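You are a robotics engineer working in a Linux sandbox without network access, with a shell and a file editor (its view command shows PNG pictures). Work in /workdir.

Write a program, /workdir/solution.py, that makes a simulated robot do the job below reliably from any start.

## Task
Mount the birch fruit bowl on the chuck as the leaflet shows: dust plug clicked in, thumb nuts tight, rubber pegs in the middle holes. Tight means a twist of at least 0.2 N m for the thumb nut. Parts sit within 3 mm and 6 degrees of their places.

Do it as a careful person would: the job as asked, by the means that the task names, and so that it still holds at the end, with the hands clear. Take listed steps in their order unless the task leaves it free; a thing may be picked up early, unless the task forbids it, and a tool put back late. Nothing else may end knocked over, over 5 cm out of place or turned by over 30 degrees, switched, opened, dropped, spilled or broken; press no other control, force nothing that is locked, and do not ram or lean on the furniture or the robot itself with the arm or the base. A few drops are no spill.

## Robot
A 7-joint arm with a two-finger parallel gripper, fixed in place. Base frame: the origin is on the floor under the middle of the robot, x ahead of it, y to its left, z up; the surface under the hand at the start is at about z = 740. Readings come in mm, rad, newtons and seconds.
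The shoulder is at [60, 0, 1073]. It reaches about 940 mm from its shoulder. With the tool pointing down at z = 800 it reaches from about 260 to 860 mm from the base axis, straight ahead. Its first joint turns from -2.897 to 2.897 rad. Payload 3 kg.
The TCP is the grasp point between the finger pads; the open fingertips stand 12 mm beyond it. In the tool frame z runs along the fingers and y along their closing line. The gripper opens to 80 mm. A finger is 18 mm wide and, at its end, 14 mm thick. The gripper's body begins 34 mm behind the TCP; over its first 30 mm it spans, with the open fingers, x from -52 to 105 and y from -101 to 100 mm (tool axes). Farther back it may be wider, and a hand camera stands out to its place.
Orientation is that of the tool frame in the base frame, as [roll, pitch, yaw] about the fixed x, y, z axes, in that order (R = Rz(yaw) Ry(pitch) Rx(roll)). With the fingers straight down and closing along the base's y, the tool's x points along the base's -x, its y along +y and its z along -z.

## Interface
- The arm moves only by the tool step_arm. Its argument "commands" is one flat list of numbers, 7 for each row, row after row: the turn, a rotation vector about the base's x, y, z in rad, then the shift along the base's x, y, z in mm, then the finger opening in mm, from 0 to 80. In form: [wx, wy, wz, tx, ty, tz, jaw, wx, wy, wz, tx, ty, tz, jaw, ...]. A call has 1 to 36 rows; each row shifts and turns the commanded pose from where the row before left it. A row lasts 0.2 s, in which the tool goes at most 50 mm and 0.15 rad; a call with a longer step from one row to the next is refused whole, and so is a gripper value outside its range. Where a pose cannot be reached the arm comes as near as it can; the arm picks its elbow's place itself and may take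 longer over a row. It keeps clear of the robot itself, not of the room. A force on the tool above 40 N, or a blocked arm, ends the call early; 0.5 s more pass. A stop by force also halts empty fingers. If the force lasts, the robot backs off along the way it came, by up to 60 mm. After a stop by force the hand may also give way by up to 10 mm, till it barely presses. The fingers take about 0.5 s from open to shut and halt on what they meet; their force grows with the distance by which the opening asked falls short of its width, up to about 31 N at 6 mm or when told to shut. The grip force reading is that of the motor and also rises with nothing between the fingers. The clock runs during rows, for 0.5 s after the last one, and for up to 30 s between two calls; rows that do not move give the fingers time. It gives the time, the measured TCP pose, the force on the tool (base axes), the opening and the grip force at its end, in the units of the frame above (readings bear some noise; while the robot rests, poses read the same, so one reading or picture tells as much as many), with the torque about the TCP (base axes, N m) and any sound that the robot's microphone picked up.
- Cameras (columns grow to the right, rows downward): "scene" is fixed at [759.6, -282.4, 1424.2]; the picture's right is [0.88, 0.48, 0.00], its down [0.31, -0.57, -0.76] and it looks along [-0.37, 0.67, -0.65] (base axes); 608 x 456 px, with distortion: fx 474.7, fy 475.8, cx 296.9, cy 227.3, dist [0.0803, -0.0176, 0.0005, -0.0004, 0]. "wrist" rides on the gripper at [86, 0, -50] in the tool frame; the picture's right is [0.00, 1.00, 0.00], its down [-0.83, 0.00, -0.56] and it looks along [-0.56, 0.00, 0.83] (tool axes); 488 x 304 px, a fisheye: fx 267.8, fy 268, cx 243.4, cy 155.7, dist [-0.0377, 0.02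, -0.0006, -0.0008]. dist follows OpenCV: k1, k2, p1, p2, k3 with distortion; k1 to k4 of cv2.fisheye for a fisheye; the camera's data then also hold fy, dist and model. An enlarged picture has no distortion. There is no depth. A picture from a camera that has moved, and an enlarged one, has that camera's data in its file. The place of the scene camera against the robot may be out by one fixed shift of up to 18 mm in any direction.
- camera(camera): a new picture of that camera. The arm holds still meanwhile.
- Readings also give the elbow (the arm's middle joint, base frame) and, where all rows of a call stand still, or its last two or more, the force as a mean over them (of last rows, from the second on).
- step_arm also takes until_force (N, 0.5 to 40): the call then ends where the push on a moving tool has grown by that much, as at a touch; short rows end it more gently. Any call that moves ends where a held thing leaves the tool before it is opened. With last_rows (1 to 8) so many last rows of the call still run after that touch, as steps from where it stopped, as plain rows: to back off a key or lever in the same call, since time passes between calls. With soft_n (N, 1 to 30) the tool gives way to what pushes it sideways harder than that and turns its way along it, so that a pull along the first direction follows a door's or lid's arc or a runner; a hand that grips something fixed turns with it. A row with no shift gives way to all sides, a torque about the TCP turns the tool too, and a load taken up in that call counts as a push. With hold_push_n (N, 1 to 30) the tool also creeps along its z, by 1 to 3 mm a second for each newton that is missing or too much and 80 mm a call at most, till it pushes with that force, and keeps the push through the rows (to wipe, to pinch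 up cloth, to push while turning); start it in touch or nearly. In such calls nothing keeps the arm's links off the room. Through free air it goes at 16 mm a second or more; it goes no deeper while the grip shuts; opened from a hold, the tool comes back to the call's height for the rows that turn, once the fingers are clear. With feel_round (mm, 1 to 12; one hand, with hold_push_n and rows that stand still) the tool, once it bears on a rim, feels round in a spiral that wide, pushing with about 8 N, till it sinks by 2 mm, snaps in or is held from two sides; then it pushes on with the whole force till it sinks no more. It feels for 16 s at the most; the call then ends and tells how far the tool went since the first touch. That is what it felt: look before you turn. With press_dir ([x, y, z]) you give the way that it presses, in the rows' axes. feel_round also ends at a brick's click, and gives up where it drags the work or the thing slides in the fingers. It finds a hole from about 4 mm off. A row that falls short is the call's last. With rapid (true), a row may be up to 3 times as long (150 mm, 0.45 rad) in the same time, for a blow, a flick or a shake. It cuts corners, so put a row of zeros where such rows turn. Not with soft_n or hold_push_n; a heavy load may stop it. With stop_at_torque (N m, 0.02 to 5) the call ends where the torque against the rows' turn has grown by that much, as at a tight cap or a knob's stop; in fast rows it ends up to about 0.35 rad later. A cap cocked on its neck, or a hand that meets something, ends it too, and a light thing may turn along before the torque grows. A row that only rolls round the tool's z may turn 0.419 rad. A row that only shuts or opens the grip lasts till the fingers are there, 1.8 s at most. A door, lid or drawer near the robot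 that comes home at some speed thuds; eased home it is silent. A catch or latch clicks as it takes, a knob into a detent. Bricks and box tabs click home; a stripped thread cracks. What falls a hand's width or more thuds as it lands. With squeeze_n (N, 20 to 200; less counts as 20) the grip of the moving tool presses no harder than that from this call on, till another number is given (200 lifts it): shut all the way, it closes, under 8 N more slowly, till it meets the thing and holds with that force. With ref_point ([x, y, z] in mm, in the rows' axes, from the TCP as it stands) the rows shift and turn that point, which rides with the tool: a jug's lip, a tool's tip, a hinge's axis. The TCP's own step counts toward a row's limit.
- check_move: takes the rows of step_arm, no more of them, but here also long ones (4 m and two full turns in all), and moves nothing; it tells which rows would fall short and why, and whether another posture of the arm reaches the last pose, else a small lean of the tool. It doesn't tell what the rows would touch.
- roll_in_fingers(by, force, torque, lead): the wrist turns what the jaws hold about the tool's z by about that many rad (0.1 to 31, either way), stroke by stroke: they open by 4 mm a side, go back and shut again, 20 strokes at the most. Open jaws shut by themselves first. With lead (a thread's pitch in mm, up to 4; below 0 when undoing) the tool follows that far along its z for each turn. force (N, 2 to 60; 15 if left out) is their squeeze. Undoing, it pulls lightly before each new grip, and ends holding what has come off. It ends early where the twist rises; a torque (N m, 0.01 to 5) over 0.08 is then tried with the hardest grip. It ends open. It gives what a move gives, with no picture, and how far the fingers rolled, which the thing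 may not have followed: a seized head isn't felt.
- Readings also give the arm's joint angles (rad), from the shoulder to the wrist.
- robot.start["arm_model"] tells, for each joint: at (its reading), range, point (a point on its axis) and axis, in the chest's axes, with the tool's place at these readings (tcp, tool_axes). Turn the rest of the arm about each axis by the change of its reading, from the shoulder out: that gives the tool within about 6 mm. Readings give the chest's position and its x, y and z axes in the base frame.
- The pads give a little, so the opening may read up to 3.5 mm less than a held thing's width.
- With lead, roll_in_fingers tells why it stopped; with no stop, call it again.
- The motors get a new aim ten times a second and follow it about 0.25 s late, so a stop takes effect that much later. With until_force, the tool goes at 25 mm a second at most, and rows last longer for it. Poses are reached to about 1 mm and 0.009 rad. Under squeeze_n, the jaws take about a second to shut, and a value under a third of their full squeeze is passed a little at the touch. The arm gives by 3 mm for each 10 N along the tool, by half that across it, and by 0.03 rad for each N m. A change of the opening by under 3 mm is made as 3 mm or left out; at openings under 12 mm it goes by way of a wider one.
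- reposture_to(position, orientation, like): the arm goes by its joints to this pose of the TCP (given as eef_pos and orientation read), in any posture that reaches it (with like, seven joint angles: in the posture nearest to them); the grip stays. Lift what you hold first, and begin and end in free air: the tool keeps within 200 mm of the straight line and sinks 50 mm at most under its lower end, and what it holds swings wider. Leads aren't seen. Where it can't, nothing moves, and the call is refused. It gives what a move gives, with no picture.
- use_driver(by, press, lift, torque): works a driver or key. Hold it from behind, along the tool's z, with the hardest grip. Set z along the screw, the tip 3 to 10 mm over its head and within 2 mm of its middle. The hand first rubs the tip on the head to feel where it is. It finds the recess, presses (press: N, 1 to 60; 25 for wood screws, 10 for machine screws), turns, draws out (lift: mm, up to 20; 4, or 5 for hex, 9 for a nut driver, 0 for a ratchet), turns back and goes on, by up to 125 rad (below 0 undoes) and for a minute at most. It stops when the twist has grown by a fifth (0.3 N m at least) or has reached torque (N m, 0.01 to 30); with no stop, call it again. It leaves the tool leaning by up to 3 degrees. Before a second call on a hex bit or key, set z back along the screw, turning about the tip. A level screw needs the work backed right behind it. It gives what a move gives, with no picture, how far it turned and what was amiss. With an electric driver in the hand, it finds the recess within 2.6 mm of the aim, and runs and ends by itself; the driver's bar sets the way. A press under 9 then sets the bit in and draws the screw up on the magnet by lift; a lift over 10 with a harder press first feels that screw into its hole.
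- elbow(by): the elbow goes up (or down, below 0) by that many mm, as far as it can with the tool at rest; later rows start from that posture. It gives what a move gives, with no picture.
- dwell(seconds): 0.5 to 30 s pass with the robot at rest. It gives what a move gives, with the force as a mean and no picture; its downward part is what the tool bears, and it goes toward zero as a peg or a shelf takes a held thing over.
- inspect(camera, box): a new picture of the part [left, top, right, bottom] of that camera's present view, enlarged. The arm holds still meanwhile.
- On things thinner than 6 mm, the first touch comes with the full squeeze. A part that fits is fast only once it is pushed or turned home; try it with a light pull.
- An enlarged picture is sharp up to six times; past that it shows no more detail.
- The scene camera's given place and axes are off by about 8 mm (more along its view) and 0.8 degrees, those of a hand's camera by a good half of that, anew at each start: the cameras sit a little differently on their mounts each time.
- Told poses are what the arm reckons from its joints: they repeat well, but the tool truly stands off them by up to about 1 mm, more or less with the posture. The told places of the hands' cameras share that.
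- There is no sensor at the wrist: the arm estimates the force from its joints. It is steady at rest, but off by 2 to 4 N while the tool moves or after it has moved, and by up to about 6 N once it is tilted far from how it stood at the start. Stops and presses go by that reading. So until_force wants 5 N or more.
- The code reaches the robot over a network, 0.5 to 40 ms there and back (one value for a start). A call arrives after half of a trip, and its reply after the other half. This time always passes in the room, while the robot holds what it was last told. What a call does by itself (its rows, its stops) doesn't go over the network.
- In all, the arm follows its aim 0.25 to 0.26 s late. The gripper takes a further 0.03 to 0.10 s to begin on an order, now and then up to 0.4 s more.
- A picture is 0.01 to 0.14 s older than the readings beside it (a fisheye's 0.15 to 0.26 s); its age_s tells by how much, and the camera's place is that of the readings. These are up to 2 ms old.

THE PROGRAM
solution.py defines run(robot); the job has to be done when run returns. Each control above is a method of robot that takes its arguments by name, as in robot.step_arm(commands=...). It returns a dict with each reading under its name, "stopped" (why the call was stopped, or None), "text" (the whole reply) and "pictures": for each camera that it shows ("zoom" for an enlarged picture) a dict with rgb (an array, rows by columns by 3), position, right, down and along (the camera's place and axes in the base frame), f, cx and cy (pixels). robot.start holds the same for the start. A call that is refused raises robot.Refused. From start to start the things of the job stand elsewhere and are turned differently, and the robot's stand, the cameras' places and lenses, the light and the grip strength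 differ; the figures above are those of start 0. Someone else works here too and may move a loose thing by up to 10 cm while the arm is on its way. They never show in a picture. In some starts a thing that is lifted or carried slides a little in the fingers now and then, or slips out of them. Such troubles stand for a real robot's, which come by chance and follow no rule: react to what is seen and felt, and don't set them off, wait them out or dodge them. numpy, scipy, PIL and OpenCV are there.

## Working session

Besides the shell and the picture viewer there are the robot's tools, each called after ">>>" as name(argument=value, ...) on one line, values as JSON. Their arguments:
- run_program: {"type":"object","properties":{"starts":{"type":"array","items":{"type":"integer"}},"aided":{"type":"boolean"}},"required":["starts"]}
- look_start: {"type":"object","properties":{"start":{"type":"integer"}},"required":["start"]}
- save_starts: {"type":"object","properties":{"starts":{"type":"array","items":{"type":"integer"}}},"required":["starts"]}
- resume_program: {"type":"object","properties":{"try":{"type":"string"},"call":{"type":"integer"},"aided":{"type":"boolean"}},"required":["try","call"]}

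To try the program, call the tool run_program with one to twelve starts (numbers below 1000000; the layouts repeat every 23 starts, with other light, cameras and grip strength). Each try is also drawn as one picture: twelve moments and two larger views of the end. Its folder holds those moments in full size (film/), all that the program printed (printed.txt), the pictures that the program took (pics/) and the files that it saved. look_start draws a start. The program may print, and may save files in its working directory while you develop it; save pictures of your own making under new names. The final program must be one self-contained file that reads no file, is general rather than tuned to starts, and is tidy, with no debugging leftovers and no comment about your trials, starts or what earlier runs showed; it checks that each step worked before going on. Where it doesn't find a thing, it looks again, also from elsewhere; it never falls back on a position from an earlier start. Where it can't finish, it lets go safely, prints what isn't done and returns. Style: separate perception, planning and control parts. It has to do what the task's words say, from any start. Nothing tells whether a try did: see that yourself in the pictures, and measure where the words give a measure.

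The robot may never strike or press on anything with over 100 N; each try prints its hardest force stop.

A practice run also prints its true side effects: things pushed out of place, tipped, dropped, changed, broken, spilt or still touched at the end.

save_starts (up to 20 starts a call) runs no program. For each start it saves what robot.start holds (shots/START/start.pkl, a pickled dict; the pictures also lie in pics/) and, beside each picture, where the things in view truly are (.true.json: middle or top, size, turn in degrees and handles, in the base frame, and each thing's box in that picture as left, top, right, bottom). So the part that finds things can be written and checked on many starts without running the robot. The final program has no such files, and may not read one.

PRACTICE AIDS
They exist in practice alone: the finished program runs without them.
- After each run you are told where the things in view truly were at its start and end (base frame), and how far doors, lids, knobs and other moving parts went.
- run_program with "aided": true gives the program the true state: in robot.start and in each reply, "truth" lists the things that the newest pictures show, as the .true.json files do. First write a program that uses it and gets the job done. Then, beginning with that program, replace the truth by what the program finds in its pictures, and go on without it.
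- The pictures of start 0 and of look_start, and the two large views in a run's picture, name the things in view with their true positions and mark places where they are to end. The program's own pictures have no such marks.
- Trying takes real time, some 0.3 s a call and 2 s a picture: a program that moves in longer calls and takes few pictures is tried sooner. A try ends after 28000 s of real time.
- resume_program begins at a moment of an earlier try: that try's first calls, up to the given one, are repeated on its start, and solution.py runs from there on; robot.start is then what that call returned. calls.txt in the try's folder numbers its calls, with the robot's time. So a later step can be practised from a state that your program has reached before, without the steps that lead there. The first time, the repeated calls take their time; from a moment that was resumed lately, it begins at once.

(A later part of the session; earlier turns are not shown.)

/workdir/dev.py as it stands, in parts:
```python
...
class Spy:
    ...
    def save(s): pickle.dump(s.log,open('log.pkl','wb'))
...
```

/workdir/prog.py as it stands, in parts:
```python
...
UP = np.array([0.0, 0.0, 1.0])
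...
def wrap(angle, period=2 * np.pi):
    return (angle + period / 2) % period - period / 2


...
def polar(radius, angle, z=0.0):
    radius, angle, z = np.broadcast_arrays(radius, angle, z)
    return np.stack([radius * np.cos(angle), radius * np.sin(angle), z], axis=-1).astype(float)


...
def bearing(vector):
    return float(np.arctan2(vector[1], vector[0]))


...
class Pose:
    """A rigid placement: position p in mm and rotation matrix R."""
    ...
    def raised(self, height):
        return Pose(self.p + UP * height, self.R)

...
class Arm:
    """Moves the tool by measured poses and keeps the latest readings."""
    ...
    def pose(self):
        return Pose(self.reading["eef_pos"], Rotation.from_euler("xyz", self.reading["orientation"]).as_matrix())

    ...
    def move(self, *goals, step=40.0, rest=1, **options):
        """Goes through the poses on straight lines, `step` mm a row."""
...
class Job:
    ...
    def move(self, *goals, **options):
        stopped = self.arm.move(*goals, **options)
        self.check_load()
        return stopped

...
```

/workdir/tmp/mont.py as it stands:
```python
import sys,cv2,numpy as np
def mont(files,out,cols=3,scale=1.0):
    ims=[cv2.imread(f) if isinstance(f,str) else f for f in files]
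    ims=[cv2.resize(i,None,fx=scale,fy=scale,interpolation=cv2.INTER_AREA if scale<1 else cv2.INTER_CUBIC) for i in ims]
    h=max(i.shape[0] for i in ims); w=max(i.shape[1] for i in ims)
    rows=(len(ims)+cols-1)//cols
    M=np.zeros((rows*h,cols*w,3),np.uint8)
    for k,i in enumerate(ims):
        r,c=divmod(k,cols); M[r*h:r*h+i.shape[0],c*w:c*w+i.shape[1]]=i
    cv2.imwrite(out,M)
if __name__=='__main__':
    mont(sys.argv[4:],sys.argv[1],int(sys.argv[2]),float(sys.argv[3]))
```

```bash
cd /workdir; cat src/50_plan.py src/60_arm.py
```

```text
# ============================================================================
# Planning
# ============================================================================

UPPER_ARM, FOREARM, FOREARM_CRANK = 326.6, 392.8, 0.212
ARM_FOLDED, ARM_STRETCHED = 175.0, 711.0    # range of the wrist's distance from the shoulder
WRIST_BACK, WRIST_ASIDE = 207.0, 88.0       # the wrist's place against the TCP
WRIST_MIDDLE, WRIST_SWING = 0.785, 2.8      # range of wrist_angle
WRIST_BACKBEND = 0.55
EASY_REACH = 500.0
PITCHES = (0.0, 0.15, -0.15, 0.3, -0.3, -0.4, 0.45, 0.55, 0.65, 0.75, 0.85)
PITCH_COST = 25.0
TAKE_SLACK, LEAVE_SLACK = 16.0, 9.0         # opening beyond a part's width
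HOVER = 55.0
HAND_BODY = [Solid(grown(corners, (5.0, 5.0, 3.0))) for corners in (
    box((-32, 32), (-102, 102), (-100, -34)), box((-52, 0), (-22, 22), (-100, -34)),
    box((32, 105), (-18, 18), (-100, -34)), lathe((65, -280), (65, -100), count=8))]

Spare = collections.namedtuple("Spare", "length angle")
Transfer = collections.namedtuple("Transfer", "cost hand held way_out goal")


def hand_solids(opening):
    return HAND_BODY + [Solid(grown(piece, (1.5, 1.5, 0.0))) for piece in fingers(opening)]


def load_solids(kind, held):
    """A part as solids in the tool frame."""
    return [Solid(held(solid.corners)) for solid in kind.bulk]


def backed(hand, distance):
    return hand @ Pose((0.0, 0.0, -distance))


def wrist_angle(pose):
    """The tool's heading against its bearing from the shoulder, on the branch that the wrist can reach."""
    return wrap(pose.heading - bearing(pose.p - SHOULDER) - WRIST_MIDDLE) + WRIST_MIDDLE


def reach(poses):
    """What the arm, with its elbow up, has to spare at the worst of these tool poses: mm of reach and rad at the wrist."""
    axes = np.array([pose.R for pose in poses])
    along = axes[..., 2]
    flange = np.array([pose.p for pose in poses]) - WRIST_BACK * along - SHOULDER
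    wrist = flange - WRIST_ASIDE * unit(flange * [1, 1, 0])
    for _ in range(3):
        stretch, outward = np.linalg.norm(wrist, axis=1), unit(wrist * [1, 1, 0])
        bend = np.arccos(np.clip((FOREARM ** 2 + stretch ** 2 - UPPER_ARM ** 2) / (2 * FOREARM * stretch), -1, 1))
        slope = (np.arcsin(wrist[:, 2] / stretch) - bend - FOREARM_CRANK)[:, None]
        forearm = outward * np.cos(slope) + UP * np.sin(slope)
        hinge = unit(np.cross(forearm, along))
        hinge *= np.sign(np.cross(outward, hinge)[:, 2:])
        wrist = flange - WRIST_ASIDE * np.cross(along, hinge)
    swing = abs(wrap(angle_about(along, axes[..., 1], hinge) - WRIST_MIDDLE))
    return Spare(np.min([ARM_STRETCHED - stretch, 0.3 * (stretch - ARM_FOLDED)]),
                 np.min([WRIST_SWING - swing, WRIST_BACKBEND + angle_about(hinge, forearm, along)]))


def between(start, goal, step):
    """Poses along the straight line to the goal; the wrist turns the way round that its range allows."""
    swing = wrist_angle(goal) - wrist_angle(start) + wrap(bearing(goal.p - SHOULDER) - bearing(start.p - SHOULDER))
    tip = Rotation.from_matrix(turn(-UP * swing) @ goal.R @ start.R.T).as_rotvec()
    count = int(max(1, np.ceil(np.linalg.norm(goal.p - start.p) / step), np.ceil((abs(swing) + np.linalg.norm(tip)) / 0.14)))
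    return [Pose(start.p + (goal.p - start.p) * t, turn(UP * swing * t) @ turn(tip * t) @ start.R)
            for t in np.arange(1, count + 1) / count]


def trace(path, step):
    return [pose for start, goal in zip(path, path[1:]) for pose in between(start, goal, step)]


class Room:
    """The free space over the bench."""

    FAR = 25.0

    def __init__(self, bench, without=None):
        self.points, self.table = bench.skin(without), bench.table

    def gap(self, solids, pose):
        """The least distance, up to FAR, from the solids at this pose to anything on the bench, or to its top."""
        corners = pose(np.concatenate([solid.corners for solid in solids]))
        points = (self.within(self.points, corners) - pose.p) @ pose.R
        gaps = [solid.distance(self.within(points, solid.corners)).min(initial=self.FAR) for solid in solids]
        return min(*gaps, corners[:, 2].min() - self.table)

    def within(self, points, corners):
        for axis in (2, 1, 0):
            along = points[:, axis]
            points = points[(along > corners[:, axis].min() - self.FAR) & (along < corners[:, axis].max() + self.FAR)]
        return points

    def passable(self, solids, poses, margin=0.0):
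        return reach(poses).length > -2.0 and all(self.gap(solids, pose) > margin for pose in poses)


def plan_route(room, solids, start, goal):
    """Poses that lead up, across and down to the goal, no higher than is needed; None if there are none."""
    for margin, rise, pull in itertools.product((18.0, 3.0), np.arange(0.0, 330.0, 20.0), (0.0, 1.0)):
        height = max(start.p[2], goal.p[2]) + rise
        first, last = (pose.raised(height - pose.p[2]) for pose in (start, goal))
        across = [first, *between(first, last, 20.0)]
        middle = across[len(across) // 2]
        outward = (middle.p - SHOULDER) * [1, 1, 0]
        middle = middle.moved(pull * (EASY_REACH * unit(outward) - outward))
        if room.passable(solids, trace([first, middle, last], 20.0), margin):
            return [first, middle, last, goal]
    return None


def plan_way_out(room, solids, hand):
    """Poses that bring a gripped part to where it can rise freely, or None."""
    shifts = [np.zeros(3), *(polar(distance, angle) for distance in (25, 50, 80, 120) for angle in np.arange(12) * np.pi / 6)]
    for shift, rise in itertools.product(shifts, (12.0, 22.0, 6.0)):
        way = [hand.raised(rise), hand.raised(rise).moved(shift)]
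        if room.passable(solids, trace([*way, way[1].raised(110.0)], 12.0), 3.0):
            return way
    return None


def hand_on(part, heading, pitch):
    """The tool pose that pinches a part near the fingertips."""
    pose = Pose.tool(part.spot, heading, pitch)
    lowest = pose(box((-9, 9), (0,), (6,)))[:, 2].min()
    return backed(pose, 6.0).raised(max(0.0, part.pose.p[2] + part.kind.floor - lowest))


def grips(part, pitch):
    """Tool poses that take a part, each with the part's pose in the tool frame and a cost.

    A plate may be taken askew, by two corners of its lug.
    """
    if part.kind is not PLATES:
        return [(hand, hand.inverse() @ part.pose, 0.0)
                for hand in (hand_on(part, heading, pitch) for heading in np.arange(24) * np.pi / 12)]
    return [(hand_on(part, heading + skew, pitch), hand_on(part, heading, pitch).inverse() @ part.pose, 90.0 * abs(skew))
            for heading in part.pose.yaw + QUARTERS for skew in (0.0, 0.35, -0.35)]


def awkwardness(room, solids, hand):
    """How unfit a tool pose is for taking or leaving a part; infinite if the hand can't get there and away."""
    approach = [*(backed(hand, distance) for distance in np.linspace(0.0, HOVER, 4)),
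                *(backed(hand, HOVER).raised(height) for height in (30.0, 70.0))]
    spare = reach(approach)
    if spare.length < 0 or spare.angle < -0.7 or not room.passable(solids, approach):
        return np.inf
    shortfalls = (15.0 - room.gap(HAND_BODY, hand), 8.0 - room.gap(solids[len(HAND_BODY):], hand.raised(6.0)),
                  0.5 * (15.0 - spare.length), 30.0 * (0.25 - spare.angle))
    return np.maximum(shortfalls, 0.0).sum() + abs(wrist_angle(hand) - 0.3)


def plan_landing(room, kind, held, goals):
    """The cost of the handiest tool pose that leaves a part, held in this way, at one of the goals, and that pose."""
    solids, least, best = hand_solids(kind.width + LEAVE_SLACK), np.inf, None
    for rank, goal in enumerate(goals):
        for spin in [0.0] if kind is PLATES else np.arange(16) * np.pi / 8:
            hand, cost = goal @ Pose.level((0, 0, 0), spin) @ held.inverse(), 12.0 * rank / len(goals)
            if cost < least and (cost := cost + awkwardness(room, solids, hand)) < least:
                least, best = cost, hand
    return least, best


def plan_transfer(bench, part, goals, tool, failed=()):
    """The handiest way to take a part and leave it at one of the goal poses; None if there is none.

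    Grips like the tool's present pose are preferred, and grips like those that have failed are avoided.
    """
    kind, room = part.kind, Room(bench, part)
    taking, holding = hand_solids(kind.width + TAKE_SLACK), hand_solids(kind.width)
    best = Transfer(np.inf, None, None, None, None)
    for pitch in PITCHES:
        if PITCH_COST * abs(pitch) >= best.cost:
            break
        options = [(cost + PITCH_COST * abs(pitch) + awkwardness(room, taking, hand) + np.linalg.norm(tool.turn_to(hand)) ** 0.5
                    + sum(20.0 for bad in failed if apart(bad.p, hand.p) < 20 and np.linalg.norm(bad.turn_to(hand)) < 0.3),
                    hand, held) for hand, held, cost in grips(part, pitch)]
        landing = None
        for cost, hand, held in sorted(options, key=lambda option: option[0])[:6]:
            if cost >= best.cost:
                break
            if landing is None or kind is PLATES:
                extra, leaving = plan_landing(room, kind, held, goals)
                landing = extra, leaving and leaving @ held
            way_out = cost + landing[0] < best.cost and plan_way_out(room, holding + load_solids(kind, held), hand)
            if way_out:
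                best = Transfer(cost + landing[0], hand, held, way_out, landing[1])
    return best if best.hand else None


def plan_rests(bench, part):
    """Free places on the bench to set a part down, from where it is easily taken again; the best first."""
    kind = part.kind
    if kind.stands_on:
        empty = [holder for holder in bench.holders if all(apart(holder.p, other.spot) > 10 for other in bench.loose)]
        return sorted(empty, key=lambda holder: apart(holder.p, SHOULDER))
    known = Solid(grown(np.concatenate(bench.footprints), (0, 0, 100.0)))
    spots = lattice(np.arange(-BENCH_RADIUS, BENCH_RADIUS, 15.0)).reshape(-1, 3) + bench.chuck.p - UP * JAW_HEIGHT
    size = 1.5 * kind.radius if kind is PLATES else kind.radius
    spots = spots[(known.distance(spots) < -size) & (apart(spots, bench.chuck.p) > PLATE_RADIUS + 90)]
    free = cKDTree(bench.skin(part)[:, :2]).query(spots[:, :2])[0] - size
    costs = (0.15 * apart(spots, part.spot) + 0.4 * np.maximum(abs(apart(spots, SHOULDER) - EASY_REACH) - 150, 0)
             - np.minimum(free, 40.0) - 0.3 * np.minimum(apart(spots, bench.chuck.p), 260.0))
    chosen = []
    for index in np.argsort(costs):
        if free[index] > 6.0 and len(chosen) < 4 and all(apart(spots[index], other) > 40 for other in chosen):
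            chosen.append(spots[index])
    yaws = np.add.outer([-0.8, -0.15, -1.45], [0.0, np.pi]).ravel() if kind is PLATES else [0.0]
    return [Pose.level(spot, bearing(spot - SHOULDER) + yaw) @ Pose(np.multiply(kind.pinch, [-1, -1, 0]))
            for spot in chosen for yaw in yaws]


def parts_in_the_way(bench, part, goal, tool):
    """The loose parts that would be much harder to take once this part and the others of its kind are on the chuck."""
    def cost(bench, other):
        plan = plan_transfer(bench, other, plan_rests(bench, other), tool)
        return plan.cost if plan else np.inf

    def future(other):
        return bench.dressed(part, [goal] if other.kind is part.kind else bench.free_seats(part.kind))

    return [other for other in bench.loose if other is not part and apart(other.spot, bench.chuck.p) < PLATE_RADIUS + 130
            and cost(future(other), other) > cost(bench, other) + 20.0]


def plan_next(bench, kind, tool):
    """The part to move next to get this kind onto the chuck, and whether it is only to be set aside."""
    parts = sorted((part for part in bench.loose if part.kind is kind),
                   key=lambda part: -apart(part.spot, SHOULDER) if kind is PEGS else apart(part.spot, bench.chuck.p))
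    for part in parts:
        direct = plan_transfer(bench, part, bench.free_seats(kind), tool)
        if kind is not PEGS and (direct is None or direct.cost > 30.0):
            aside = plan_transfer(bench, part, plan_rests(bench, part), tool)
            if aside and (direct is None or aside.cost < direct.cost - 20.0):
                return part, True
        if direct:
            in_the_way = parts_in_the_way(bench, part, direct.goal, tool) if kind is PLATES else []
            return (in_the_way[0], True) if in_the_way else (part, False)
    return parts[0], True


def plan_station(lens, point, height, side=0.0):
    """A tool pose from which the hand camera looks down on a point from this height."""
    heading = bearing(point - SHOULDER) + side
    poses = [aimed_at(lens, point, heading, height / np.cos(0.59 - pitch), pitch) for pitch in (0.3, 0.45, 0.15, 0.0, -0.15)]
    return max(poses, key=lambda pose: min(reach([pose]).length, 10.0))


def aimed_at(lens, point, heading, distance, pitch):
    """The tool pose that has the point in the middle of the hand camera's picture."""
    pose = Pose.tool((0, 0, 0), heading, pitch)
    return Pose(point - (pose @ lens)([0.0, 0.0, distance]), pose.R)

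# ============================================================================
# Control: the arm, its gripper and its cameras
# ============================================================================

WRIST_PLAY = 0.013


class Arm:
    """Moves the tool by measured poses and keeps the latest readings."""

    def __init__(self, robot):
        self.robot = robot
        self.reading = robot.start
        self.opening = 80.0
        self.mount = Pose()
        self.at_rest = True
        self.asked = self.pose
        self.first_view = View(robot.camera(camera="wrist")["pictures"]["wrist"])
        self.told_lens = self.pose.inverse() @ self.first_view.told

    @property
    def pose(self):
        return Pose(self.reading["eef_pos"], Rotation.from_euler("xyz", self.reading["orientation"]).as_matrix())

    @property
    def width(self):
        return self.reading["width"]

    @property
    def heard(self):
        return "heard:" in self.reading["text"]

    def run(self, steps, **options):
        """Runs rows of (turn, shift). Returns why they ended early, or None."""
        rows = [[*map(float, step), float(self.opening)] for step in steps]
        for first in range(0, len(rows), 36):
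            self.reading = self.robot.step_arm(commands=sum(rows[first:first + 36], []), **options)
            self.at_rest = not np.any(rows[-1][:6])
            if "out of reach" in self.reading["text"]:
                return "out of reach"
            if self.reading["stopped"]:
                return self.reading["stopped"]
        return None

    def move(self, *goals, step=40.0, rest=1, **options):
        """Goes through the poses on straight lines, `step` mm a row."""
        poses = [self.pose]
        if np.linalg.norm(poses[0].turn_to(self.asked)) < WRIST_PLAY:
            poses = [Pose(poses[0].p, self.asked.R)]
        for goal in goals:
            poses += between(poses[-1], goal, step)
        self.asked = poses[-1]
        steps = [np.r_[a.turn_to(b), b.p - a.p] for a, b in zip(poses, poses[1:])]
        return self.run(steps + [np.zeros(6)] * rest, **options)

    def spin(self, angle, step, sink=0.0, **options):
        """Turns about the vertical, after one row for the fingers."""
        count = int(np.ceil(abs(angle) / step))
        self.asked = self.asked.moved(np.zeros(3), UP * angle)
        return self.run([np.zeros(6)] + [np.r_[UP * angle, -UP * sink] / count] * count, **options)

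    def raise_elbow(self):
        """Brings the elbow back up where turning the hand has swung it aside."""
        if abs(self.reading["joint angles"][2]) > 0.45:
            self.reading = self.robot.elbow(by=150)

    def wait(self, rows=2, **options):
        return self.run([np.zeros(6)] * rows, **options)

    def grip(self, opening, **options):
        self.opening = opening
        self.wait(2, **options)

    def look(self, points=None):
        """A picture from the hand, enlarged to hold the points if any are given."""
        if not self.at_rest:
            self.wait(1)
        if points is None:
            picture = self.robot.camera(camera="wrist")["pictures"]["wrist"]
        else:
            picture = self.robot.inspect(camera="wrist", box=self.box_round(points))["pictures"]["zoom"]
        return View(picture, self.mount, [self.pose(grown(piece, 1.2)) for piece in fingers(self.width)])

    def box_round(self, points):
        view = self.preview()
        pixels, size = view.project(points), np.array(view.rgb.shape[1::-1])
        low, high = np.clip(pixels.min(axis=0), 0, size), np.clip(pixels.max(axis=0), 0, size)
        half = np.maximum(high - low, 60) / 2
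        middle = np.clip((low + high) / 2, half, size - half)
        return [int(round(v)) for v in (*(middle - half), *(middle + half))]

    def preview(self):
        """The hand camera's present place and lens, without taking a picture."""
        view = copy.copy(self.first_view)
        view.camera = self.pose @ self.lens
        return view

    @property
    def lens(self):
        """The hand camera's pose in the tool frame."""
        return self.told_lens @ self.mount
```

```bash
cd /workdir; cat src/65_scout.py src/70_job.py; cat devrun.py stub.py build.sh
```

```text
# ============================================================================
# Control: looking round
# ============================================================================

TABLE_HEIGHT = 740.0
SURVEY_HEIGHT = 390.0       # of the camera over the bench; the hand then clears the leaflet
SURVEY_POINTS = ((430, -0.15), (430, -0.65), (720, -0.6), (720, -0.2), (720, 0.2), (720, 0.6), (430, 0.85), (430, 0.35))
CHUCK_VIEWS = ((-1.4, 0.0), (-0.9, 0.45), (0.0, 0.55), (0.0, -0.3), (1.57, 0.0), (1.57, 0.45), (2.9, 0.4), (3.1, -0.1))


class Trouble(Exception):
    """A step has not worked."""


def about_shoulder(radius, angle, z):
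    return SHOULDER * [1, 1, 0] + polar(radius, angle, z)


def survey_stations(arm, chuck, offset=0.0):
    ahead, table = bearing(chuck.p - SHOULDER), chuck.p[2] - JAW_HEIGHT
    return [plan_station(arm.lens, about_shoulder(radius, ahead + side + offset, table), SURVEY_HEIGHT)
            for radius, side in SURVEY_POINTS]


def look_from(arm, pose, points=None):
    """A picture from a pose that is reached through free air."""
    arm.move(pose)
    arm.raise_elbow()
    return arm.look(points)


def spot_chuck(arm):
    """The chuck's rough pose: guessed from the fixed camera, else swept for, and confirmed from the hand."""
    height = TABLE_HEIGHT + JAW_HEIGHT
    guesses = [fit.pose.p for fit in find_chuck(View(arm.robot.start["pictures"]["scene"]), height)[:2]]
    for guess in guesses + [about_shoulder(560, angle, height) for angle in (0.0, -0.5, 0.5, 1.0, -1.0)]:
        station = plan_station(arm.lens, np.r_[guess[:2], height], SURVEY_HEIGHT - JAW_HEIGHT)
        fits = find_chuck(look_from(arm, station), height)
        if fits and fits[0].support > 0.7:
            return Pose.level(np.r_[fits[0].pose.p[:2], height], fits[0].pose.yaw)
    raise Trouble("the chuck was not found")


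def map_bench(arm):
    """Looks over the bench, calibrates the hand camera on the chuck and returns the map."""
    chuck = spot_chuck(arm)
    ahead, distance = bearing(chuck.p - SHOULDER), apart(chuck.p, SHOULDER)
    survey = [look_from(arm, station) for station in survey_stations(arm, chuck)]
    behind = grown(chuck.p + polar(260, ahead, 60), 170.0)
    board = [look_from(arm, Pose.tool(about_shoulder(distance - 60, ahead + side, chuck.p[2] + 220), ahead - side, -0.3), behind)
             for side in (0.16, 0.0, -0.16)]
    arm.move(Pose.tool(chuck.p + UP * 220, ahead))
    close, calibration = [], None
    for stand_off in (190.0, 230.0):
        poses = [aimed_at(arm.lens, chuck.p, ahead + side, stand_off, pitch) for side, pitch in CHUCK_VIEWS]
        close += [look_from(arm, pose, chuck(ring(95, 0))) for pose in poses if min(reach([pose])) > 0]
        if calibration := calibrate(close + survey, chuck):
            break
    else:
        raise Trouble("the chuck was not seen clearly")
    arm.mount, chuck = calibration
    bench = Bench(chuck, find_leaflet([view.remounted(arm.mount) for view in board], chuck.p[2] - JAW_HEIGHT))
    for kind in sorted(KINDS, key=lambda kind: -kind.radius):
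        bench.take_stock([view.remounted(arm.mount) for view in survey], kind, chuck.p, BENCH_RADIUS)
    return bench

# ============================================================================
# Control: the job
# ============================================================================

TOUCH = 8.0                 # N
STROKE = 4.6                # the wrist's turn for each new grip on a nut
NUT_STROKES = 10            # six turns of thread, and the rest with the pads slipping on the seated nut
TIGHT = 0.2                 # N m
TRIES = 6


class Job:
    """Takes the parts to the chuck one by one, checks each, and sorts out what goes wrong."""

    def __init__(self, robot):
        self.arm = Arm(robot)
        self.bench = None
        self.load, self.held = None, None
        self.failed_grips, self.lost = [], []
        self.done = []

    def run(self):
        self.bench = map_bench(self.arm)
        for kind in KINDS:
            self.mount_all(kind)
            self.done.append(kind)

    def mount_all(self, kind):
        troubles = 0
        for _ in range(2 * len(kind.seats) + 2 * TRIES):
            try:
                self.tidy_up()
                if not self.bench.free_seats(kind):
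                    return
                self.advance(kind)
            except Trouble as trouble:
                print(f"{kind.name}: {trouble}")
                troubles += 1
                if troubles == TRIES:
                    break
        raise Trouble(f"gave up at the {kind.name}")

    def advance(self, kind):
        """Mounts one part of this kind, or sets one aside that can't go straight on or would be in the way."""
        if not any(part.kind is kind for part in self.bench.loose):
            self.search(kind)
        part, aside = plan_next(self.bench, kind, self.arm.pose)
        goal = self.take(part, plan_rests(self.bench, part) if aside else self.bench.free_seats(kind))
        if aside:
            self.set_aside(goal)
        else:
            self.put_on_chuck(goal)

    # ---- moving about

    def move(self, *goals, **options):
        stopped = self.arm.move(*goals, **options)
        self.check_load()
        return stopped

    def check_load(self):
        if self.load and abs(self.arm.width - self.load.kind.width) > 5.0:
            part, self.load = self.load, None
            self.lost.append(Part(part.kind, self.arm.pose @ self.held))
            raise Trouble(f"the {part.kind.name} slipped out of the fingers")

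    def travel(self, goal):
        solids = hand_solids(self.arm.width) + (load_solids(self.load.kind, self.held) if self.load else [])
        route = plan_route(Room(self.bench), solids, self.arm.pose, goal)
        if route is None:
            raise Trouble("there is no free way")
        if stopped := self.move(*route):
            raise Trouble(f"the arm stopped on its way: {stopped}")
        self.arm.raise_elbow()

    def back_off(self):
        self.move(backed(self.arm.pose, HOVER), step=25.0)

    def look_at(self, *parts, margin=20.0):
        return self.arm.look(grown(np.concatenate([corners for part in parts for corners in part.corners()]), margin))

    # ---- finding parts again

    def tidy_up(self):
        """After a trouble: sets down what is still held, and looks for what has gone from its place."""
        if self.load:
            _, hand = plan_landing(Room(self.bench), self.load.kind, self.held, plan_rests(self.bench, self.load))
            if hand is None:
                raise Trouble("there is no free place on the bench")
            self.set_aside(hand @ self.held)
        while self.lost:
            part = self.lost.pop()
            self.search_near(part.kind, np.r_[part.spot[:2], self.bench.table])

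    def search_near(self, kind, point):
        self.arm.opening, missing, views = 80.0, self.bench.missing(kind), []
        for height, side in ((300.0, 0.0), (300.0, 1.3), (SURVEY_HEIGHT, -0.9)):
            self.travel(plan_station(self.arm.lens, point, height, side))
            views.append(self.arm.look(grown(point, (150, 150, 0))))
            self.bench.take_stock(views, kind, point, 200.0)
            if self.bench.missing(kind) < missing:
                return

    def search(self, kind):
        """Looks over the whole bench, from other places each time, till a part of this kind is found."""
        self.arm.opening, views = 80.0, []
        for offset in (0.1, -0.1):
            for station in survey_stations(self.arm, self.bench.chuck, offset):
                self.travel(station)
                views.append(self.arm.look())
            self.bench.take_stock(views, kind, self.bench.chuck.p, BENCH_RADIUS + 100)
            if any(part.kind is kind for part in self.bench.loose):
                return
        raise Trouble(f"a {kind.name} was not found")

    def lose(self, part, why):
        self.bench.loose.remove(part)
        self.bench.ruled_out.append(part)
        self.lost.append(part)
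        return Trouble(why)

    # ---- taking and leaving

    def line_up(self, part, goals):
        """Brings the open hand over a part, as seen from close by, and returns the plan for taking it."""
        self.arm.opening, seen = part.kind.width + TAKE_SLACK, False
        for _ in range(5):
            plan = plan_transfer(self.bench, part, goals, self.arm.pose, self.failed_grips)
            if plan is None:
                raise Trouble(f"the {part.kind.name} can't be taken where it is")
            hover = backed(plan.hand, HOVER)
            if seen and apart(hover.p, self.arm.pose.p) < 15 and np.linalg.norm(hover.turn_to(self.arm.pose)) < 0.3:
                return plan
            self.failed_grips.append(plan.hand)
            self.travel(hover)
            self.failed_grips.pop()
            seen = self.bench.sight(self.look_at(part), part, 9.0)
            if not seen:
                raise self.lose(part, f"the {part.kind.name} is no longer where it was seen")
        raise Trouble(f"no settled way was found to take the {part.kind.name}")

    def take(self, part, goals):
        """Takes a part and lifts it clear. Returns the goal pose that suits the grip."""
        arm, plan = self.arm, self.line_up(part, goals)
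        self.move(backed(plan.hand, HOVER - 15.0), plan.hand, until_force=TOUCH)
        if np.linalg.norm(arm.pose.p - plan.hand.p) > 3.5:
            self.failed_grips.append(plan.hand)
            self.back_off()
            raise Trouble(f"the hand stopped short of the {part.kind.name}")
        arm.grip(0.0)
        if abs(arm.width - part.kind.width) > 3.0:
            arm.grip(part.kind.width + TAKE_SLACK)
            self.back_off()
            raise Trouble(f"the fingers did not shut on the {part.kind.name}")
        self.bench.loose.remove(part)
        slip = plan.hand.inverse()(arm.pose.p) * [1, 0, 1]
        self.load, self.held = part, Pose(plan.held.p - slip, plan.held.R)
        self.move(*plan.way_out, step=12.0, rest=0)
        return plan.goal

    def lower(self, goal, mouth, on_chuck):
        """Looks at the held part over its goal and lowers it till it rests. Returns by how much it fell short."""
        arm, part = self.arm, self.load
        self.travel(goal.raised(mouth + 14.0) @ self.held.inverse())
        part.pose = arm.pose @ self.held
        view = self.look_at(part, Part(part.kind, goal), margin=max(5.0, 45.0 - part.kind.radius))
        pose = sight_held(view, part, arm.pose)
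        if pose is None:
            raise Trouble(f"the {part.kind.name} is not seen between the fingers")
        part.pose, self.held = pose, arm.pose.inverse() @ pose
        if on_chuck:
            goal = self.bench.sight_chuck(view, part.corners()) @ self.bench.chuck.inverse() @ goal
        hand = goal @ self.held.inverse()
        self.move(hand.raised(mouth + 3.0), step=5.0)
        self.move(hand.raised(-1.5), step=4.0, until_force=TOUCH)
        if mouth and arm.pose.p[2] - hand.p[2] > 1.2:
            arm.wait(3, hold_push_n=10, feel_round=3, press_dir=[0, 0, -1])
            self.check_load()
        return arm.pose.p[2] - hand.p[2]

    def let_go(self):
        part, self.load = self.load, None
        part.pose = self.arm.pose @ self.held
        self.arm.grip(part.kind.width + LEAVE_SLACK)
        self.back_off()
        return part

    def set_aside(self, goal):
        self.lower(goal, self.load.kind.mouth if self.load.kind.stands_on else 0.0, on_chuck=False)
        part = self.let_go()
        part.pose = goal
        self.bench.loose.append(part)
        if not self.bench.sight(self.look_at(part), part, 6.0):
            raise self.lose(part, f"the {part.kind.name} did not stay where it was set down")

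    def put_on_chuck(self, goal):
        kind = self.load.kind
        for _ in range(3):
            if self.lower(goal, kind.mouth - kind.proud, on_chuck=True) < 2.5:
                break
            self.move(self.arm.pose.raised(kind.mouth + 10.0), step=15.0)
        else:
            raise Trouble(f"the {kind.name} does not go into its place")
        part = self.let_go()
        self.drive_home(part, goal.raised(-kind.proud))
        part.pose = goal.raised(-kind.proud)
        self.bench.mounted.append(part)

    # ---- making fast

    def height_over(self, part, seat):
        """Looks how far a part sits above its seat."""
        pose = self.bench.sight_placed(self.look_at(part), part)
        if pose is None or apart(pose.p, seat.p) > 2.5:
            self.lost.append(part)
            raise Trouble(f"the {part.kind.name} is not in its place")
        part.pose = pose
        return part.spot[2] - seat(part.kind.pinch)[2]

    def drive_home(self, part, seat):
        """Presses or screws a part home as its kind needs, and checks that it sits there."""
        part.pose = seat.raised(part.kind.proud)
        height = self.height_over(part, seat)
        for attempt in range(3):
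            if part.kind is NUTS and (attempt == 0 or height > 2.0):
                self.screw_down(seat)
            elif part.kind is PLUGS and (attempt == 0 or height > 2.0) or part.kind is PEGS and height > 2.0:
                self.press_down(part, seat)
            else:
                break
            part.pose = seat
            height = self.height_over(part, seat)
        if height > 2.0:
            self.bench.loose.append(part)
            raise Trouble(f"the {part.kind.name} sits {height:.0f} mm too high")

    def press_down(self, part, seat):
        """Presses on a part's top with the shut fingertips."""
        arm, top = self.arm, part.kind.skin[:, 2].max()
        home = Pose.tool(seat.p + UP * (top + 12.0), arm.pose.heading)
        arm.opening = 0.0
        self.move(home.raised(35.0), home.raised(part.pose.p[2] - seat.p[2] + 4.0), step=15.0)
        for force in (20.0, 33.0):
            self.move(home.raised(-2.0 - force / 2.5), step=1.5, until_force=force)
            if arm.heard:
                break
        self.move(home.raised(30.0), step=30.0, rest=0)
        arm.opening = part.kind.width + TAKE_SLACK
        self.move(home.raised(HOVER - 10.0), rest=2)

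    def screw_down(self, seat):
        """Turns a nut clockwise by more than its thread is long, and on till it holds the wrist back twice running."""
        start = Pose.tool(seat.p + UP * 30.0, bearing(seat.p - SHOULDER) + WRIST_MIDDLE + STROKE / 2)
        self.move(start.raised(35.0))
        self.arm.raise_elbow()
        self.move(start, step=12.0, until_force=TOUCH)
        for count in range(1, NUT_STROKES + 6):
            self.stroke(start, STROKE)
            if count >= NUT_STROKES and all(self.stroke(start, 1.6, stop_at_torque=TIGHT) for _ in range(2)):
                self.back_off()
                return
        self.back_off()
        raise Trouble("a thumb nut does not come tight")

    def stroke(self, start, angle, **options):
        """Grips, turns clockwise, lets go and turns back. Returns why the turn ended early, or None."""
        arm = self.arm
        arm.opening = 0.0
        stopped = arm.spin(-angle, 0.385, sink=angle / (2 * np.pi), **options)
        arm.opening = NUTS.width + LEAVE_SLACK
        arm.spin(wrist_angle(start) - wrist_angle(arm.pose), 0.385)
        arm.move(start, rest=0)
        return stopped

    # ---- the end

    def withdraw(self):
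        """Sets down anything still held and brings the open hand clear."""
        try:
            if self.load:
                self.tidy_up()
        except Trouble:
            if self.load:
                self.arm.move(self.arm.pose.raised(self.bench.table - self.arm.pose.p[2]), until_force=TOUCH)
        self.arm.grip(min(80.0, self.arm.width + TAKE_SLACK))
        self.arm.move(self.arm.pose.raised(100.0))


def run(robot):
    job = Job(robot)
    try:
        job.run()
        print("The bowl is mounted.")
    except (Trouble, robot.Refused) as trouble:
        print(f"Stopped: {trouble}. Not done: " + ", ".join(kind.name for kind in KINDS if kind not in job.done))
    job.withdraw()
"""dev wrapper: runs prog with tracing"""
import sys; sys.path.insert(0,'/workdir')
from dev import *
import prog, traceback, time
def run(robot):
    s=Spy(robot); state={}
    def wrapf(owner,name,show):
        f=getattr(owner,name)
        def g(*a,**k):
            r=f(*a,**k)
            try: show(r,*a,**k)
            except Exception as e: s.note('show failed',name,repr(e))
            return r
        setattr(owner,name,g)
    def rv(p): return (Rotation.from_matrix(p.R).as_rotvec()*1000).round()
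    fits=[]
    def keep(what,view,kind,guess,res,**k):
        if s.log: s.log[-1].setdefault('fits',[]).append(dict(what=what,kind=KINDS.index(kind) if kind else None,guess=guess,res=res,mount=view.told.inverse()@view.camera,**k))
    wrapf(prog,'fit_shape',lambda r,*a,**k: fits.append(r))
    def sup(n): return [(round(f.support,2),round(f.shown,2)) for f in fits[-n:]]
    def m(b,arm):
        state['b']=b; s.note('MAP mount',arm.mount.p,rv(arm.mount),'chuck',b.chuck.p,round(b.chuck.yaw,4),'missing',[b.missing(k) for k in KINDS],'fixtures',len(b.fixtures))
        s.extra=dict(mount=(arm.mount.p,arm.mount.R),chuck=(b.chuck.p,b.chuck.yaw))
    wrapf(prog,'map_bench',m)
    snaps=[]
    def nx(r,b,k,t):
        s.note('NEXT',r[0].kind.name,r[0].spot.round(),'aside' if r[1] else '')
        enc=lambda L:[(KINDS.index(p.kind),p.pose) for p in L]
        snaps.append(dict(n=s.n,chuck=b.chuck,fixtures=list(b.fixtures),footprints=list(b.footprints),holders=list(b.holders),loose=enc(b.loose),mounted=enc(b.mounted),tool=t))
        pickle.dump(snaps,open('snaps.pkl','wb'))
    wrapf(prog,'plan_next',nx)
    wrapf(Job,'line_up',lambda r,j,p,g: s.note(f'PLAN c{r.cost:.0f} pitch {np.pi-r.hand.lean:.2f} w {wrist_angle(r.hand):.1f} -> {wrist_angle(r.goal@r.held.inverse()):.1f} out {apart(r.way_out[1].p,r.hand.p):.0f} goal',r.goal.p.round()))
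    wrapf(Bench,'sight',lambda r,b,v,p,re_: (s.note('SIGHT',p.kind.name,r,p.spot,sup(1)),keep('sight',v,p.kind,p.pose,fits[-1].pose)))
    def sh(r,v,p,t):
        keep('held',v,p.kind,p.pose,r)
        s.note('HELD',p.kind.name,sup(2),*( [t.R.T@(r(p.kind.pinch)-p.spot),(t.R.T@p.pose.turn_to(r)*1000).round()] if r else ['NONE']))
    wrapf(prog,'sight_held',sh)
    wrapf(Bench,'sight_chuck',lambda r,b,v,bl: s.note('CHUCK',sup(1),r.p-b.chuck.p,round((r.yaw-b.chuck.yaw)*1000)))
    wrapf(Bench,'sight_placed',lambda r,b,v,p: (keep('placed',v,p.kind,p.pose,r),s.note('PLACED',p.kind.name,sup(3),*([r.p-p.pose.p,round(r.lean*1000)] if r else ['NONE']))))
    wrapf(Job,'lower',lambda r,*a,**k: s.note('LOWER short',round(r,1)))
    wrapf(Bench,'take_stock',lambda r,b,v,k,*a: s.note('STOCK',k.name,[p.spot[:2].round().tolist() for p in b.loose if p.kind is k]))
    def pr(*a): s.note('PRINT',*a); print(f"[{s.n}]",*a)
    prog.print=pr
    try: prog.run(s)
    except Exception: s.note(traceback.format_exc()); raise
    finally: s.save()
import sys; sys.path.insert(0,"/workdir")
from devrun import run
#!/bin/bash
cd /workdir; first=1; : > prog.py
for f in src/*.py; do [ $first = 1 ] || echo >> prog.py; first=0; cat $f >> prog.py; done
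python3 - <<'P'
s=open('/workdir/prog.py').read().rstrip()+'\n'; open('/workdir/prog.py','w').write(s)
P
python3 -c "import prog"
```

```bash
cd /workdir; cat dev.py pics.py tr.sh; cat t_held2.py; ls runs | tail -30
```

```text
import sys, pickle, numpy as np
sys.path.insert(0,'/workdir')
from prog import *
np.set_printoptions(suppress=True,linewidth=200,precision=2)
STD=('t','eef_pos','orientation','contact_force','wrist_torque','width','grip_force','joint angles','stopped','text','truth','pictures','elbow','chest position','chest axes','arm_model',"joints allow a turn about the tool's z of")
class Spy:
    def __init__(s,robot,verbose=True):
        s.r=robot; s.start=robot.start; s.Refused=robot.Refused; s.log=[]; s.tag=''; s.extra=None; s.last=robot.start; s.n=0; s.f=open('trace.txt','w'); s.truth=robot.start.get('truth')
    def __getattr__(s,name):
        def call(**k):
            r=getattr(s.r,name)(**k); s.n+=1
            if 'truth' in r: s.truth=r['truth']
            if 'eef_pos' in r:
                s.last=r
                o={a:b for a,b in k.items() if a!='commands'}
                if 'commands' in k:
                    c=np.reshape(k['commands'],(-1,7)); o=f"{len(c)}r d={c[:,3:6].sum(0).round(1).tolist()} j={c[-1,6]:.0f} {o or ''}"
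                ex=[l for l in r['text'].split('\n') if l.split(':')[0] not in STD]
                print(s.n,name,o,'-> t',r['t'],r['eef_pos'],r['orientation'],'F',r['contact_force'],'T',r['wrist_torque'],'w',r['width'],r['grip_force'],'q7',r['joint angles'][6],ex or '',file=s.f,flush=True)
            else: print(s.n,name,k if name!='check_move' else r['text'],file=s.f,flush=True)
            for n,p in r.get('pictures',{}).items():
                s.log.append(dict(n=s.n,extra=s.extra,tag=s.tag,pic=p,cam=k.get('camera'),st={a:s.last[a] for a in STD[:8]},truth=r.get('truth')))
            return r
        return call
    def note(s,*a): print('#',*a,file=s.f,flush=True)
    def save(s): pickle.dump(s.log,open('log.pkl','wb'))
def cal0():
    p,R,cp,cy=pickle.load(open('/workdir/tmp/cal0.pkl','rb')); return Pose(p,R),Pose.level(cp,cy)
def cube(c,h): return np.array(c,float)+np.array(list(itertools.product((-h,h),repeat=3)))
def side(v,c,xr,zr,res,grid=5):
    c=np.array(c,float); d=unit((c-v.camera.p)*[1,1,0]); e=np.cross(d,UP)
    X,Z=np.meshgrid(np.arange(xr[0],xr[1],res),np.arange(zr[1],zr[0],-res))
    im=v.sample(v.rgb,v.project(c+X[...,None]*e+Z[...,None]*UP))[...,::-1].astype(np.uint8).copy()
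    for x in np.arange(np.ceil(xr[0]/grid)*grid,xr[1],grid):
        for z in np.arange(np.ceil(zr[0]/grid)*grid,zr[1],grid): cv2.circle(im,(int(round((x-xr[0])/res)),int(round((zr[1]-z)/res))),1 if x and z else 2,(0,255,0),-1)
    return im
def bgr(l): return np.ascontiguousarray((l['pic']['rgb'] if isinstance(l,dict) else l.rgb)[...,::-1]).astype(np.uint8)
sys.path.insert(0,'/workdir/tmp')
from mont import mont

def tool_of(l):
    st=l['st']; return Pose(st['eef_pos'],Rotation.from_euler('xyz',st['orientation']).as_matrix())
def view_of(l,mount=Pose()):
    if l['cam']=='scene': return View(l['pic'])
    T=tool_of(l); margin=box(*[(-1.2,1.2)]*3)
    return View(l['pic'],mount,[T((s[:,None]+margin).reshape(-1,3)) for s in fingers(l['st']['width'])])
def draw(v,shape,pose,im=None,col=(0,255,0),k=1):
    im=bgr(v).copy() if im is None else im
    p,n=shape.outline(v,pose)
    for q in v.project(pose(p)): cv2.circle(im,(int(round(q[0]*k)),int(round(q[1]*k))),0 if k<2 else 1,col,-1)
    return im
"""usage: pics.py run n1 n2 ... ; montage of logged pictures with fits"""
from dev import *
import glob
def logs(r): return pickle.load(open(sorted(glob.glob(f'runs/*{r}*'))[-1]+'/log.pkl','rb'))
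def show(l,fits=True):
    im=bgr(l).copy()
    for f in l.get('fits',[]) if fits else []:
        v=view_of(l,f['mount']); sh=KINDS[f['kind']].shape
        draw(v,sh,f['guess'],im,(255,0,0))
        if f['res'] is not None: draw(v,sh,f['res'],im,(0,255,0))
    cv2.putText(im,str(l['n']),(3,15),0,0.55,(0,0,255),2); return im
if __name__=='__main__':
    ims=[]; import os
    for a in sys.argv[1:]:
        if 'start' in a: L={l['n']:l for l in logs(a)}
        else: ims.append(show(L[min(L,key=lambda n:abs(n-int(a)-0.1))]))
    mont(ims,'tmp/m.png',int(os.environ.get('C',3)),float(os.environ.get('S',1)))
#!/bin/bash
# usage: tr.sh run [from [to]] ; compact trace (N=1: notes only)
R=$(ls -d runs/*$1* | tail -1)
awk -v a=${2:-0} -v b=${3:-99999} '/^[0-9]/{n=$1} n>=a&&n<=b' $R/trace.txt | grep -v ' inspect \| camera ' | { if [ -n "$N" ]; then awk '/^[0-9]/{n=$1} /^#/{print n,$0}'; else cat; fi; } | sed -E -e 's/step_arm //; s/the force on the tool changed by as much as was asked[^"]*/FORCE/; s/, /,/g; s/ q7 [-0-9.]*//; s/ T \[[^]]*\]//; s/\[.mean force: [^]]*\].\]//; s/ +/ /g; s/(\] )\[[-0-9.,]*\] F/\1F/' | cut -c1-${W:-200}
from pics import *
import multiprocessing as mp
def groove(r): return np.vstack([polar(r+0.45,np.linspace(-0.74,0.74,30),8.0),polar(r-0.45,np.linspace(0.74,-0.74,30),8.0)])
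holes=[(ring(3.1, PLATE_TOP, hole, 24), -1) for hole in PLATE_HOLES]; top=[(sector(8.0),1)]; gr=[(groove(r),-1) for r in (96.5,111.1)]
sil=[np.vstack([sector(0.0),sector(8.0)])]
SH={'base':Shape(BRIGHT,rims=holes+top,shine=0.4),'groove':Shape(BRIGHT,rims=holes+top+gr,shine=0.4),'all':Shape(BRIGHT,sil,rims=holes+top+gr,shine=0.4),
 'all+':Shape(BRIGHT,sil,rims=holes*3+top+gr,shine=0.4)}
def held(v,sh,p,T):
    piv=Pose(p.spot,T.R); best=None
    for x,z,sw in [(0,0,0),*itertools.product((-2,0,2),(-1.5,1,3.5),(-0.1,-0.05,0,0.05,0.1))]:
        g=piv@Pose((x,0,z),turn([0,sw,0]))@piv.inverse()@p.pose
        a=fit_shape(v,sh,g,[1.5,0.7,1.5,0.005,0.03,0.02],1.5,own_blockers(p),piv)
        if best is None: first=a
        if best is None or a.support>best.support: best=a
    return first,best
def one(r):
    out=[]
    for l in logs(r):
        for f in l.get('fits',[]):
            if f['kind']==1 and f['what']=='held':
                v=view_of(l,f['mount']); p=Part(PLATES,f['guess']); T=tool_of(l)
                out.append((r[-2:],l['n'],{k:[[a.support,*(T.R.T@(a.pose(PLATES.pinch)-p.spot)),(T.R.T@p.pose.turn_to(a.pose))[1]*1000] for a in held(v,sh,p,T)] for k,sh in SH.items()}))
    return out
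if __name__=='__main__':
    R=sum(mp.Pool(2).map(one,[f'024_start{s}' for s in (47,48,49,53,55,57)]),[]); pickle.dump(R,open('tmp/held2.pkl','wb'))
    for k in SH:
        for i in (0,1):
            A=np.array([x[2][k][i] for x in R]); print(k,i,'min',A[:,0].min().round(2),'med',np.median(A,0),'mad',np.mean(abs(A-np.median(A,0)),0))
    for x in R:
        if abs(np.array(x[2]['all+'][1][1:4])).max()>1.2 or x[2]['base'][0][0]<0.7: print(x[0],x[1],*[np.array(x[2][k][1]).round(1) for k in SH],np.array(x[2]['all+'][0]).round(2))
018_start0
019_start23
019_start24
019_start27
020_start23
020_start25
020_start27
020_start28
021_start27
022_start23
023_start0
023_start1
023_start2
024_start46
024_start47
024_start48
024_start49
024_start50
024_start51
024_start52
024_start53
024_start54
024_start55
024_start56
024_start57
025_start56
026_start56
027_start56
028_start50
029_start56
```

```bash
cd /workdir; for r in 026 027 029; do echo == $r; grep -n "until_force" runs/${r}_start56/trace.txt | sed -E 's/the force on the tool changed by as much as was asked[^"]*/FORCE/' | cut -c1-230 | head -12; grep '^#' runs/${r}_start56/trace.txt | head -24 | cut -c1-160; done
```

```text
== 026
4:4 step_arm 8r d=[0.4, 0.4, -24.2] j=0 {'until_force': 8.0} -> t 927.0 [521.9, -79.3, 906.7] [3.138, 0.002, -3.012] F [-1.2, 0.2, -0.6] T [-0.16, -0.04, -0.09] w 48.9 31.3 q7 -0.309 ['stops so far: 1, the hardest at 40 N', "stopp
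== 027
== 029
4:4 step_arm 17r d=[-0.1, -0.4, -23.8] j=0 {'until_force': 6.0} -> t 928.7 [522.3, -79.2, 906.7] [3.138, 0.0, -3.012] F [0.9, -2.5, -1.9] T [-0.03, 0.1, -0.12] w 48.9 31.5 q7 -0.307 ['stops so far: 1, the hardest at 40 N', "stoppe
13:13 step_arm 17r d=[-0.1, 0.0, -23.3] j=0 {'until_force': 6.0} -> t 940.7 [520.9, -77.8, 906.5] [3.138, 0.002, -3.012] F [-1.2, -2.1, -0.9] T [-0.25, -0.09, -0.03] w 49.1 30.8 q7 -0.305 ['stops so far: 1, the hardest at 40 N', "
22:22 step_arm 17r d=[-0.1, -0.1, -23.2] j=0 {'until_force': 6.0} -> t 953.3 [519.9, -78.0, 905.2] [3.136, 0.002, -3.012] F [3.1, -3.0, 1.5] T [0.06, 0.22, -0.05] w 48.9 31.4 q7 -0.309 ['stops so far: 1, the hardest at 40 N', "sto
31:31 step_arm 17r d=[0.5, -0.2, -23.3] j=0 {'until_force': 6.0} -> t 966.9 [518.2, -79.6, 894.6] [-3.138, 0.002, -3.014] F [1.3, -1.1, 1.5] T [-0.15, 0.09, -0.16] w 48.9 31.3 q7 -0.302 ['stops so far: 1, the hardest at 40 N', "st
40:40 step_arm 17r d=[-0.2, 0.1, -23.5] j=0 {'until_force': 6.0} -> t 978.8 [518.7, -80.7, 906.6] [-3.138, 0.002, -3.012] F [3.1, -0.4, 2.2] T [-0.13, 0.09, -0.01] w 48.9 31.5 q7 -0.302 ['stops so far: 1, the hardest at 40 N', "st
49:49 step_arm 17r d=[-0.2, -0.4, -23.1] j=0 {'until_force': 6.0} -> t 991.2 [520.1, -82.1, 906.2] [-3.137, 0.003, -3.012] F [3.2, 0.4, 1.1] T [-0.2, 0.15, -0.2] w 48.9 30.5 q7 -0.305 ['stops so far: 1, the hardest at 40 N', "stop
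```

```bash
cd /workdir; cat > t30.py <<'E'
import sys; sys.path.insert(0,'/workdir')
from dev import *
def run(robot):
    s=Spy(robot); arm=Arm(s); arm.opening=0.0
    c=np.array([517.8,-79.6,0]); R=arm.pose.R
    for k in range(6):
        a=k*np.pi/3+0.3
        p=c+polar(2.8,a)
        arm.move(Pose(p+UP*921,R),step=5); arm.move(Pose(p+UP*917,R),step=5,rest=3)
        T0=np.array(arm.reading['wrist_torque']); F0=np.array(arm.reading['contact_force'])
        arm.move(Pose(p+UP*893,R),step=1.5,until_force=6.0)
        z=arm.pose.p[2]; out=[]
        if z>897:
          for d in (2.0,2.0):
            arm.move(arm.pose.raised(-d),step=1.0,rest=3)
            T=np.array(arm.reading['wrist_torque'])-T0; F=np.array(arm.reading['contact_force'])-F0
            out+=[F,T,round(wrap(bearing(np.cross(UP,T))-a),2),arm.pose.p[2]]
        print(round(a,2),z,*out)
        arm.move(Pose(p+UP*921,R),step=5)
    s.save()
E
cp t30.py solution.py
```

```text
(no output)
```

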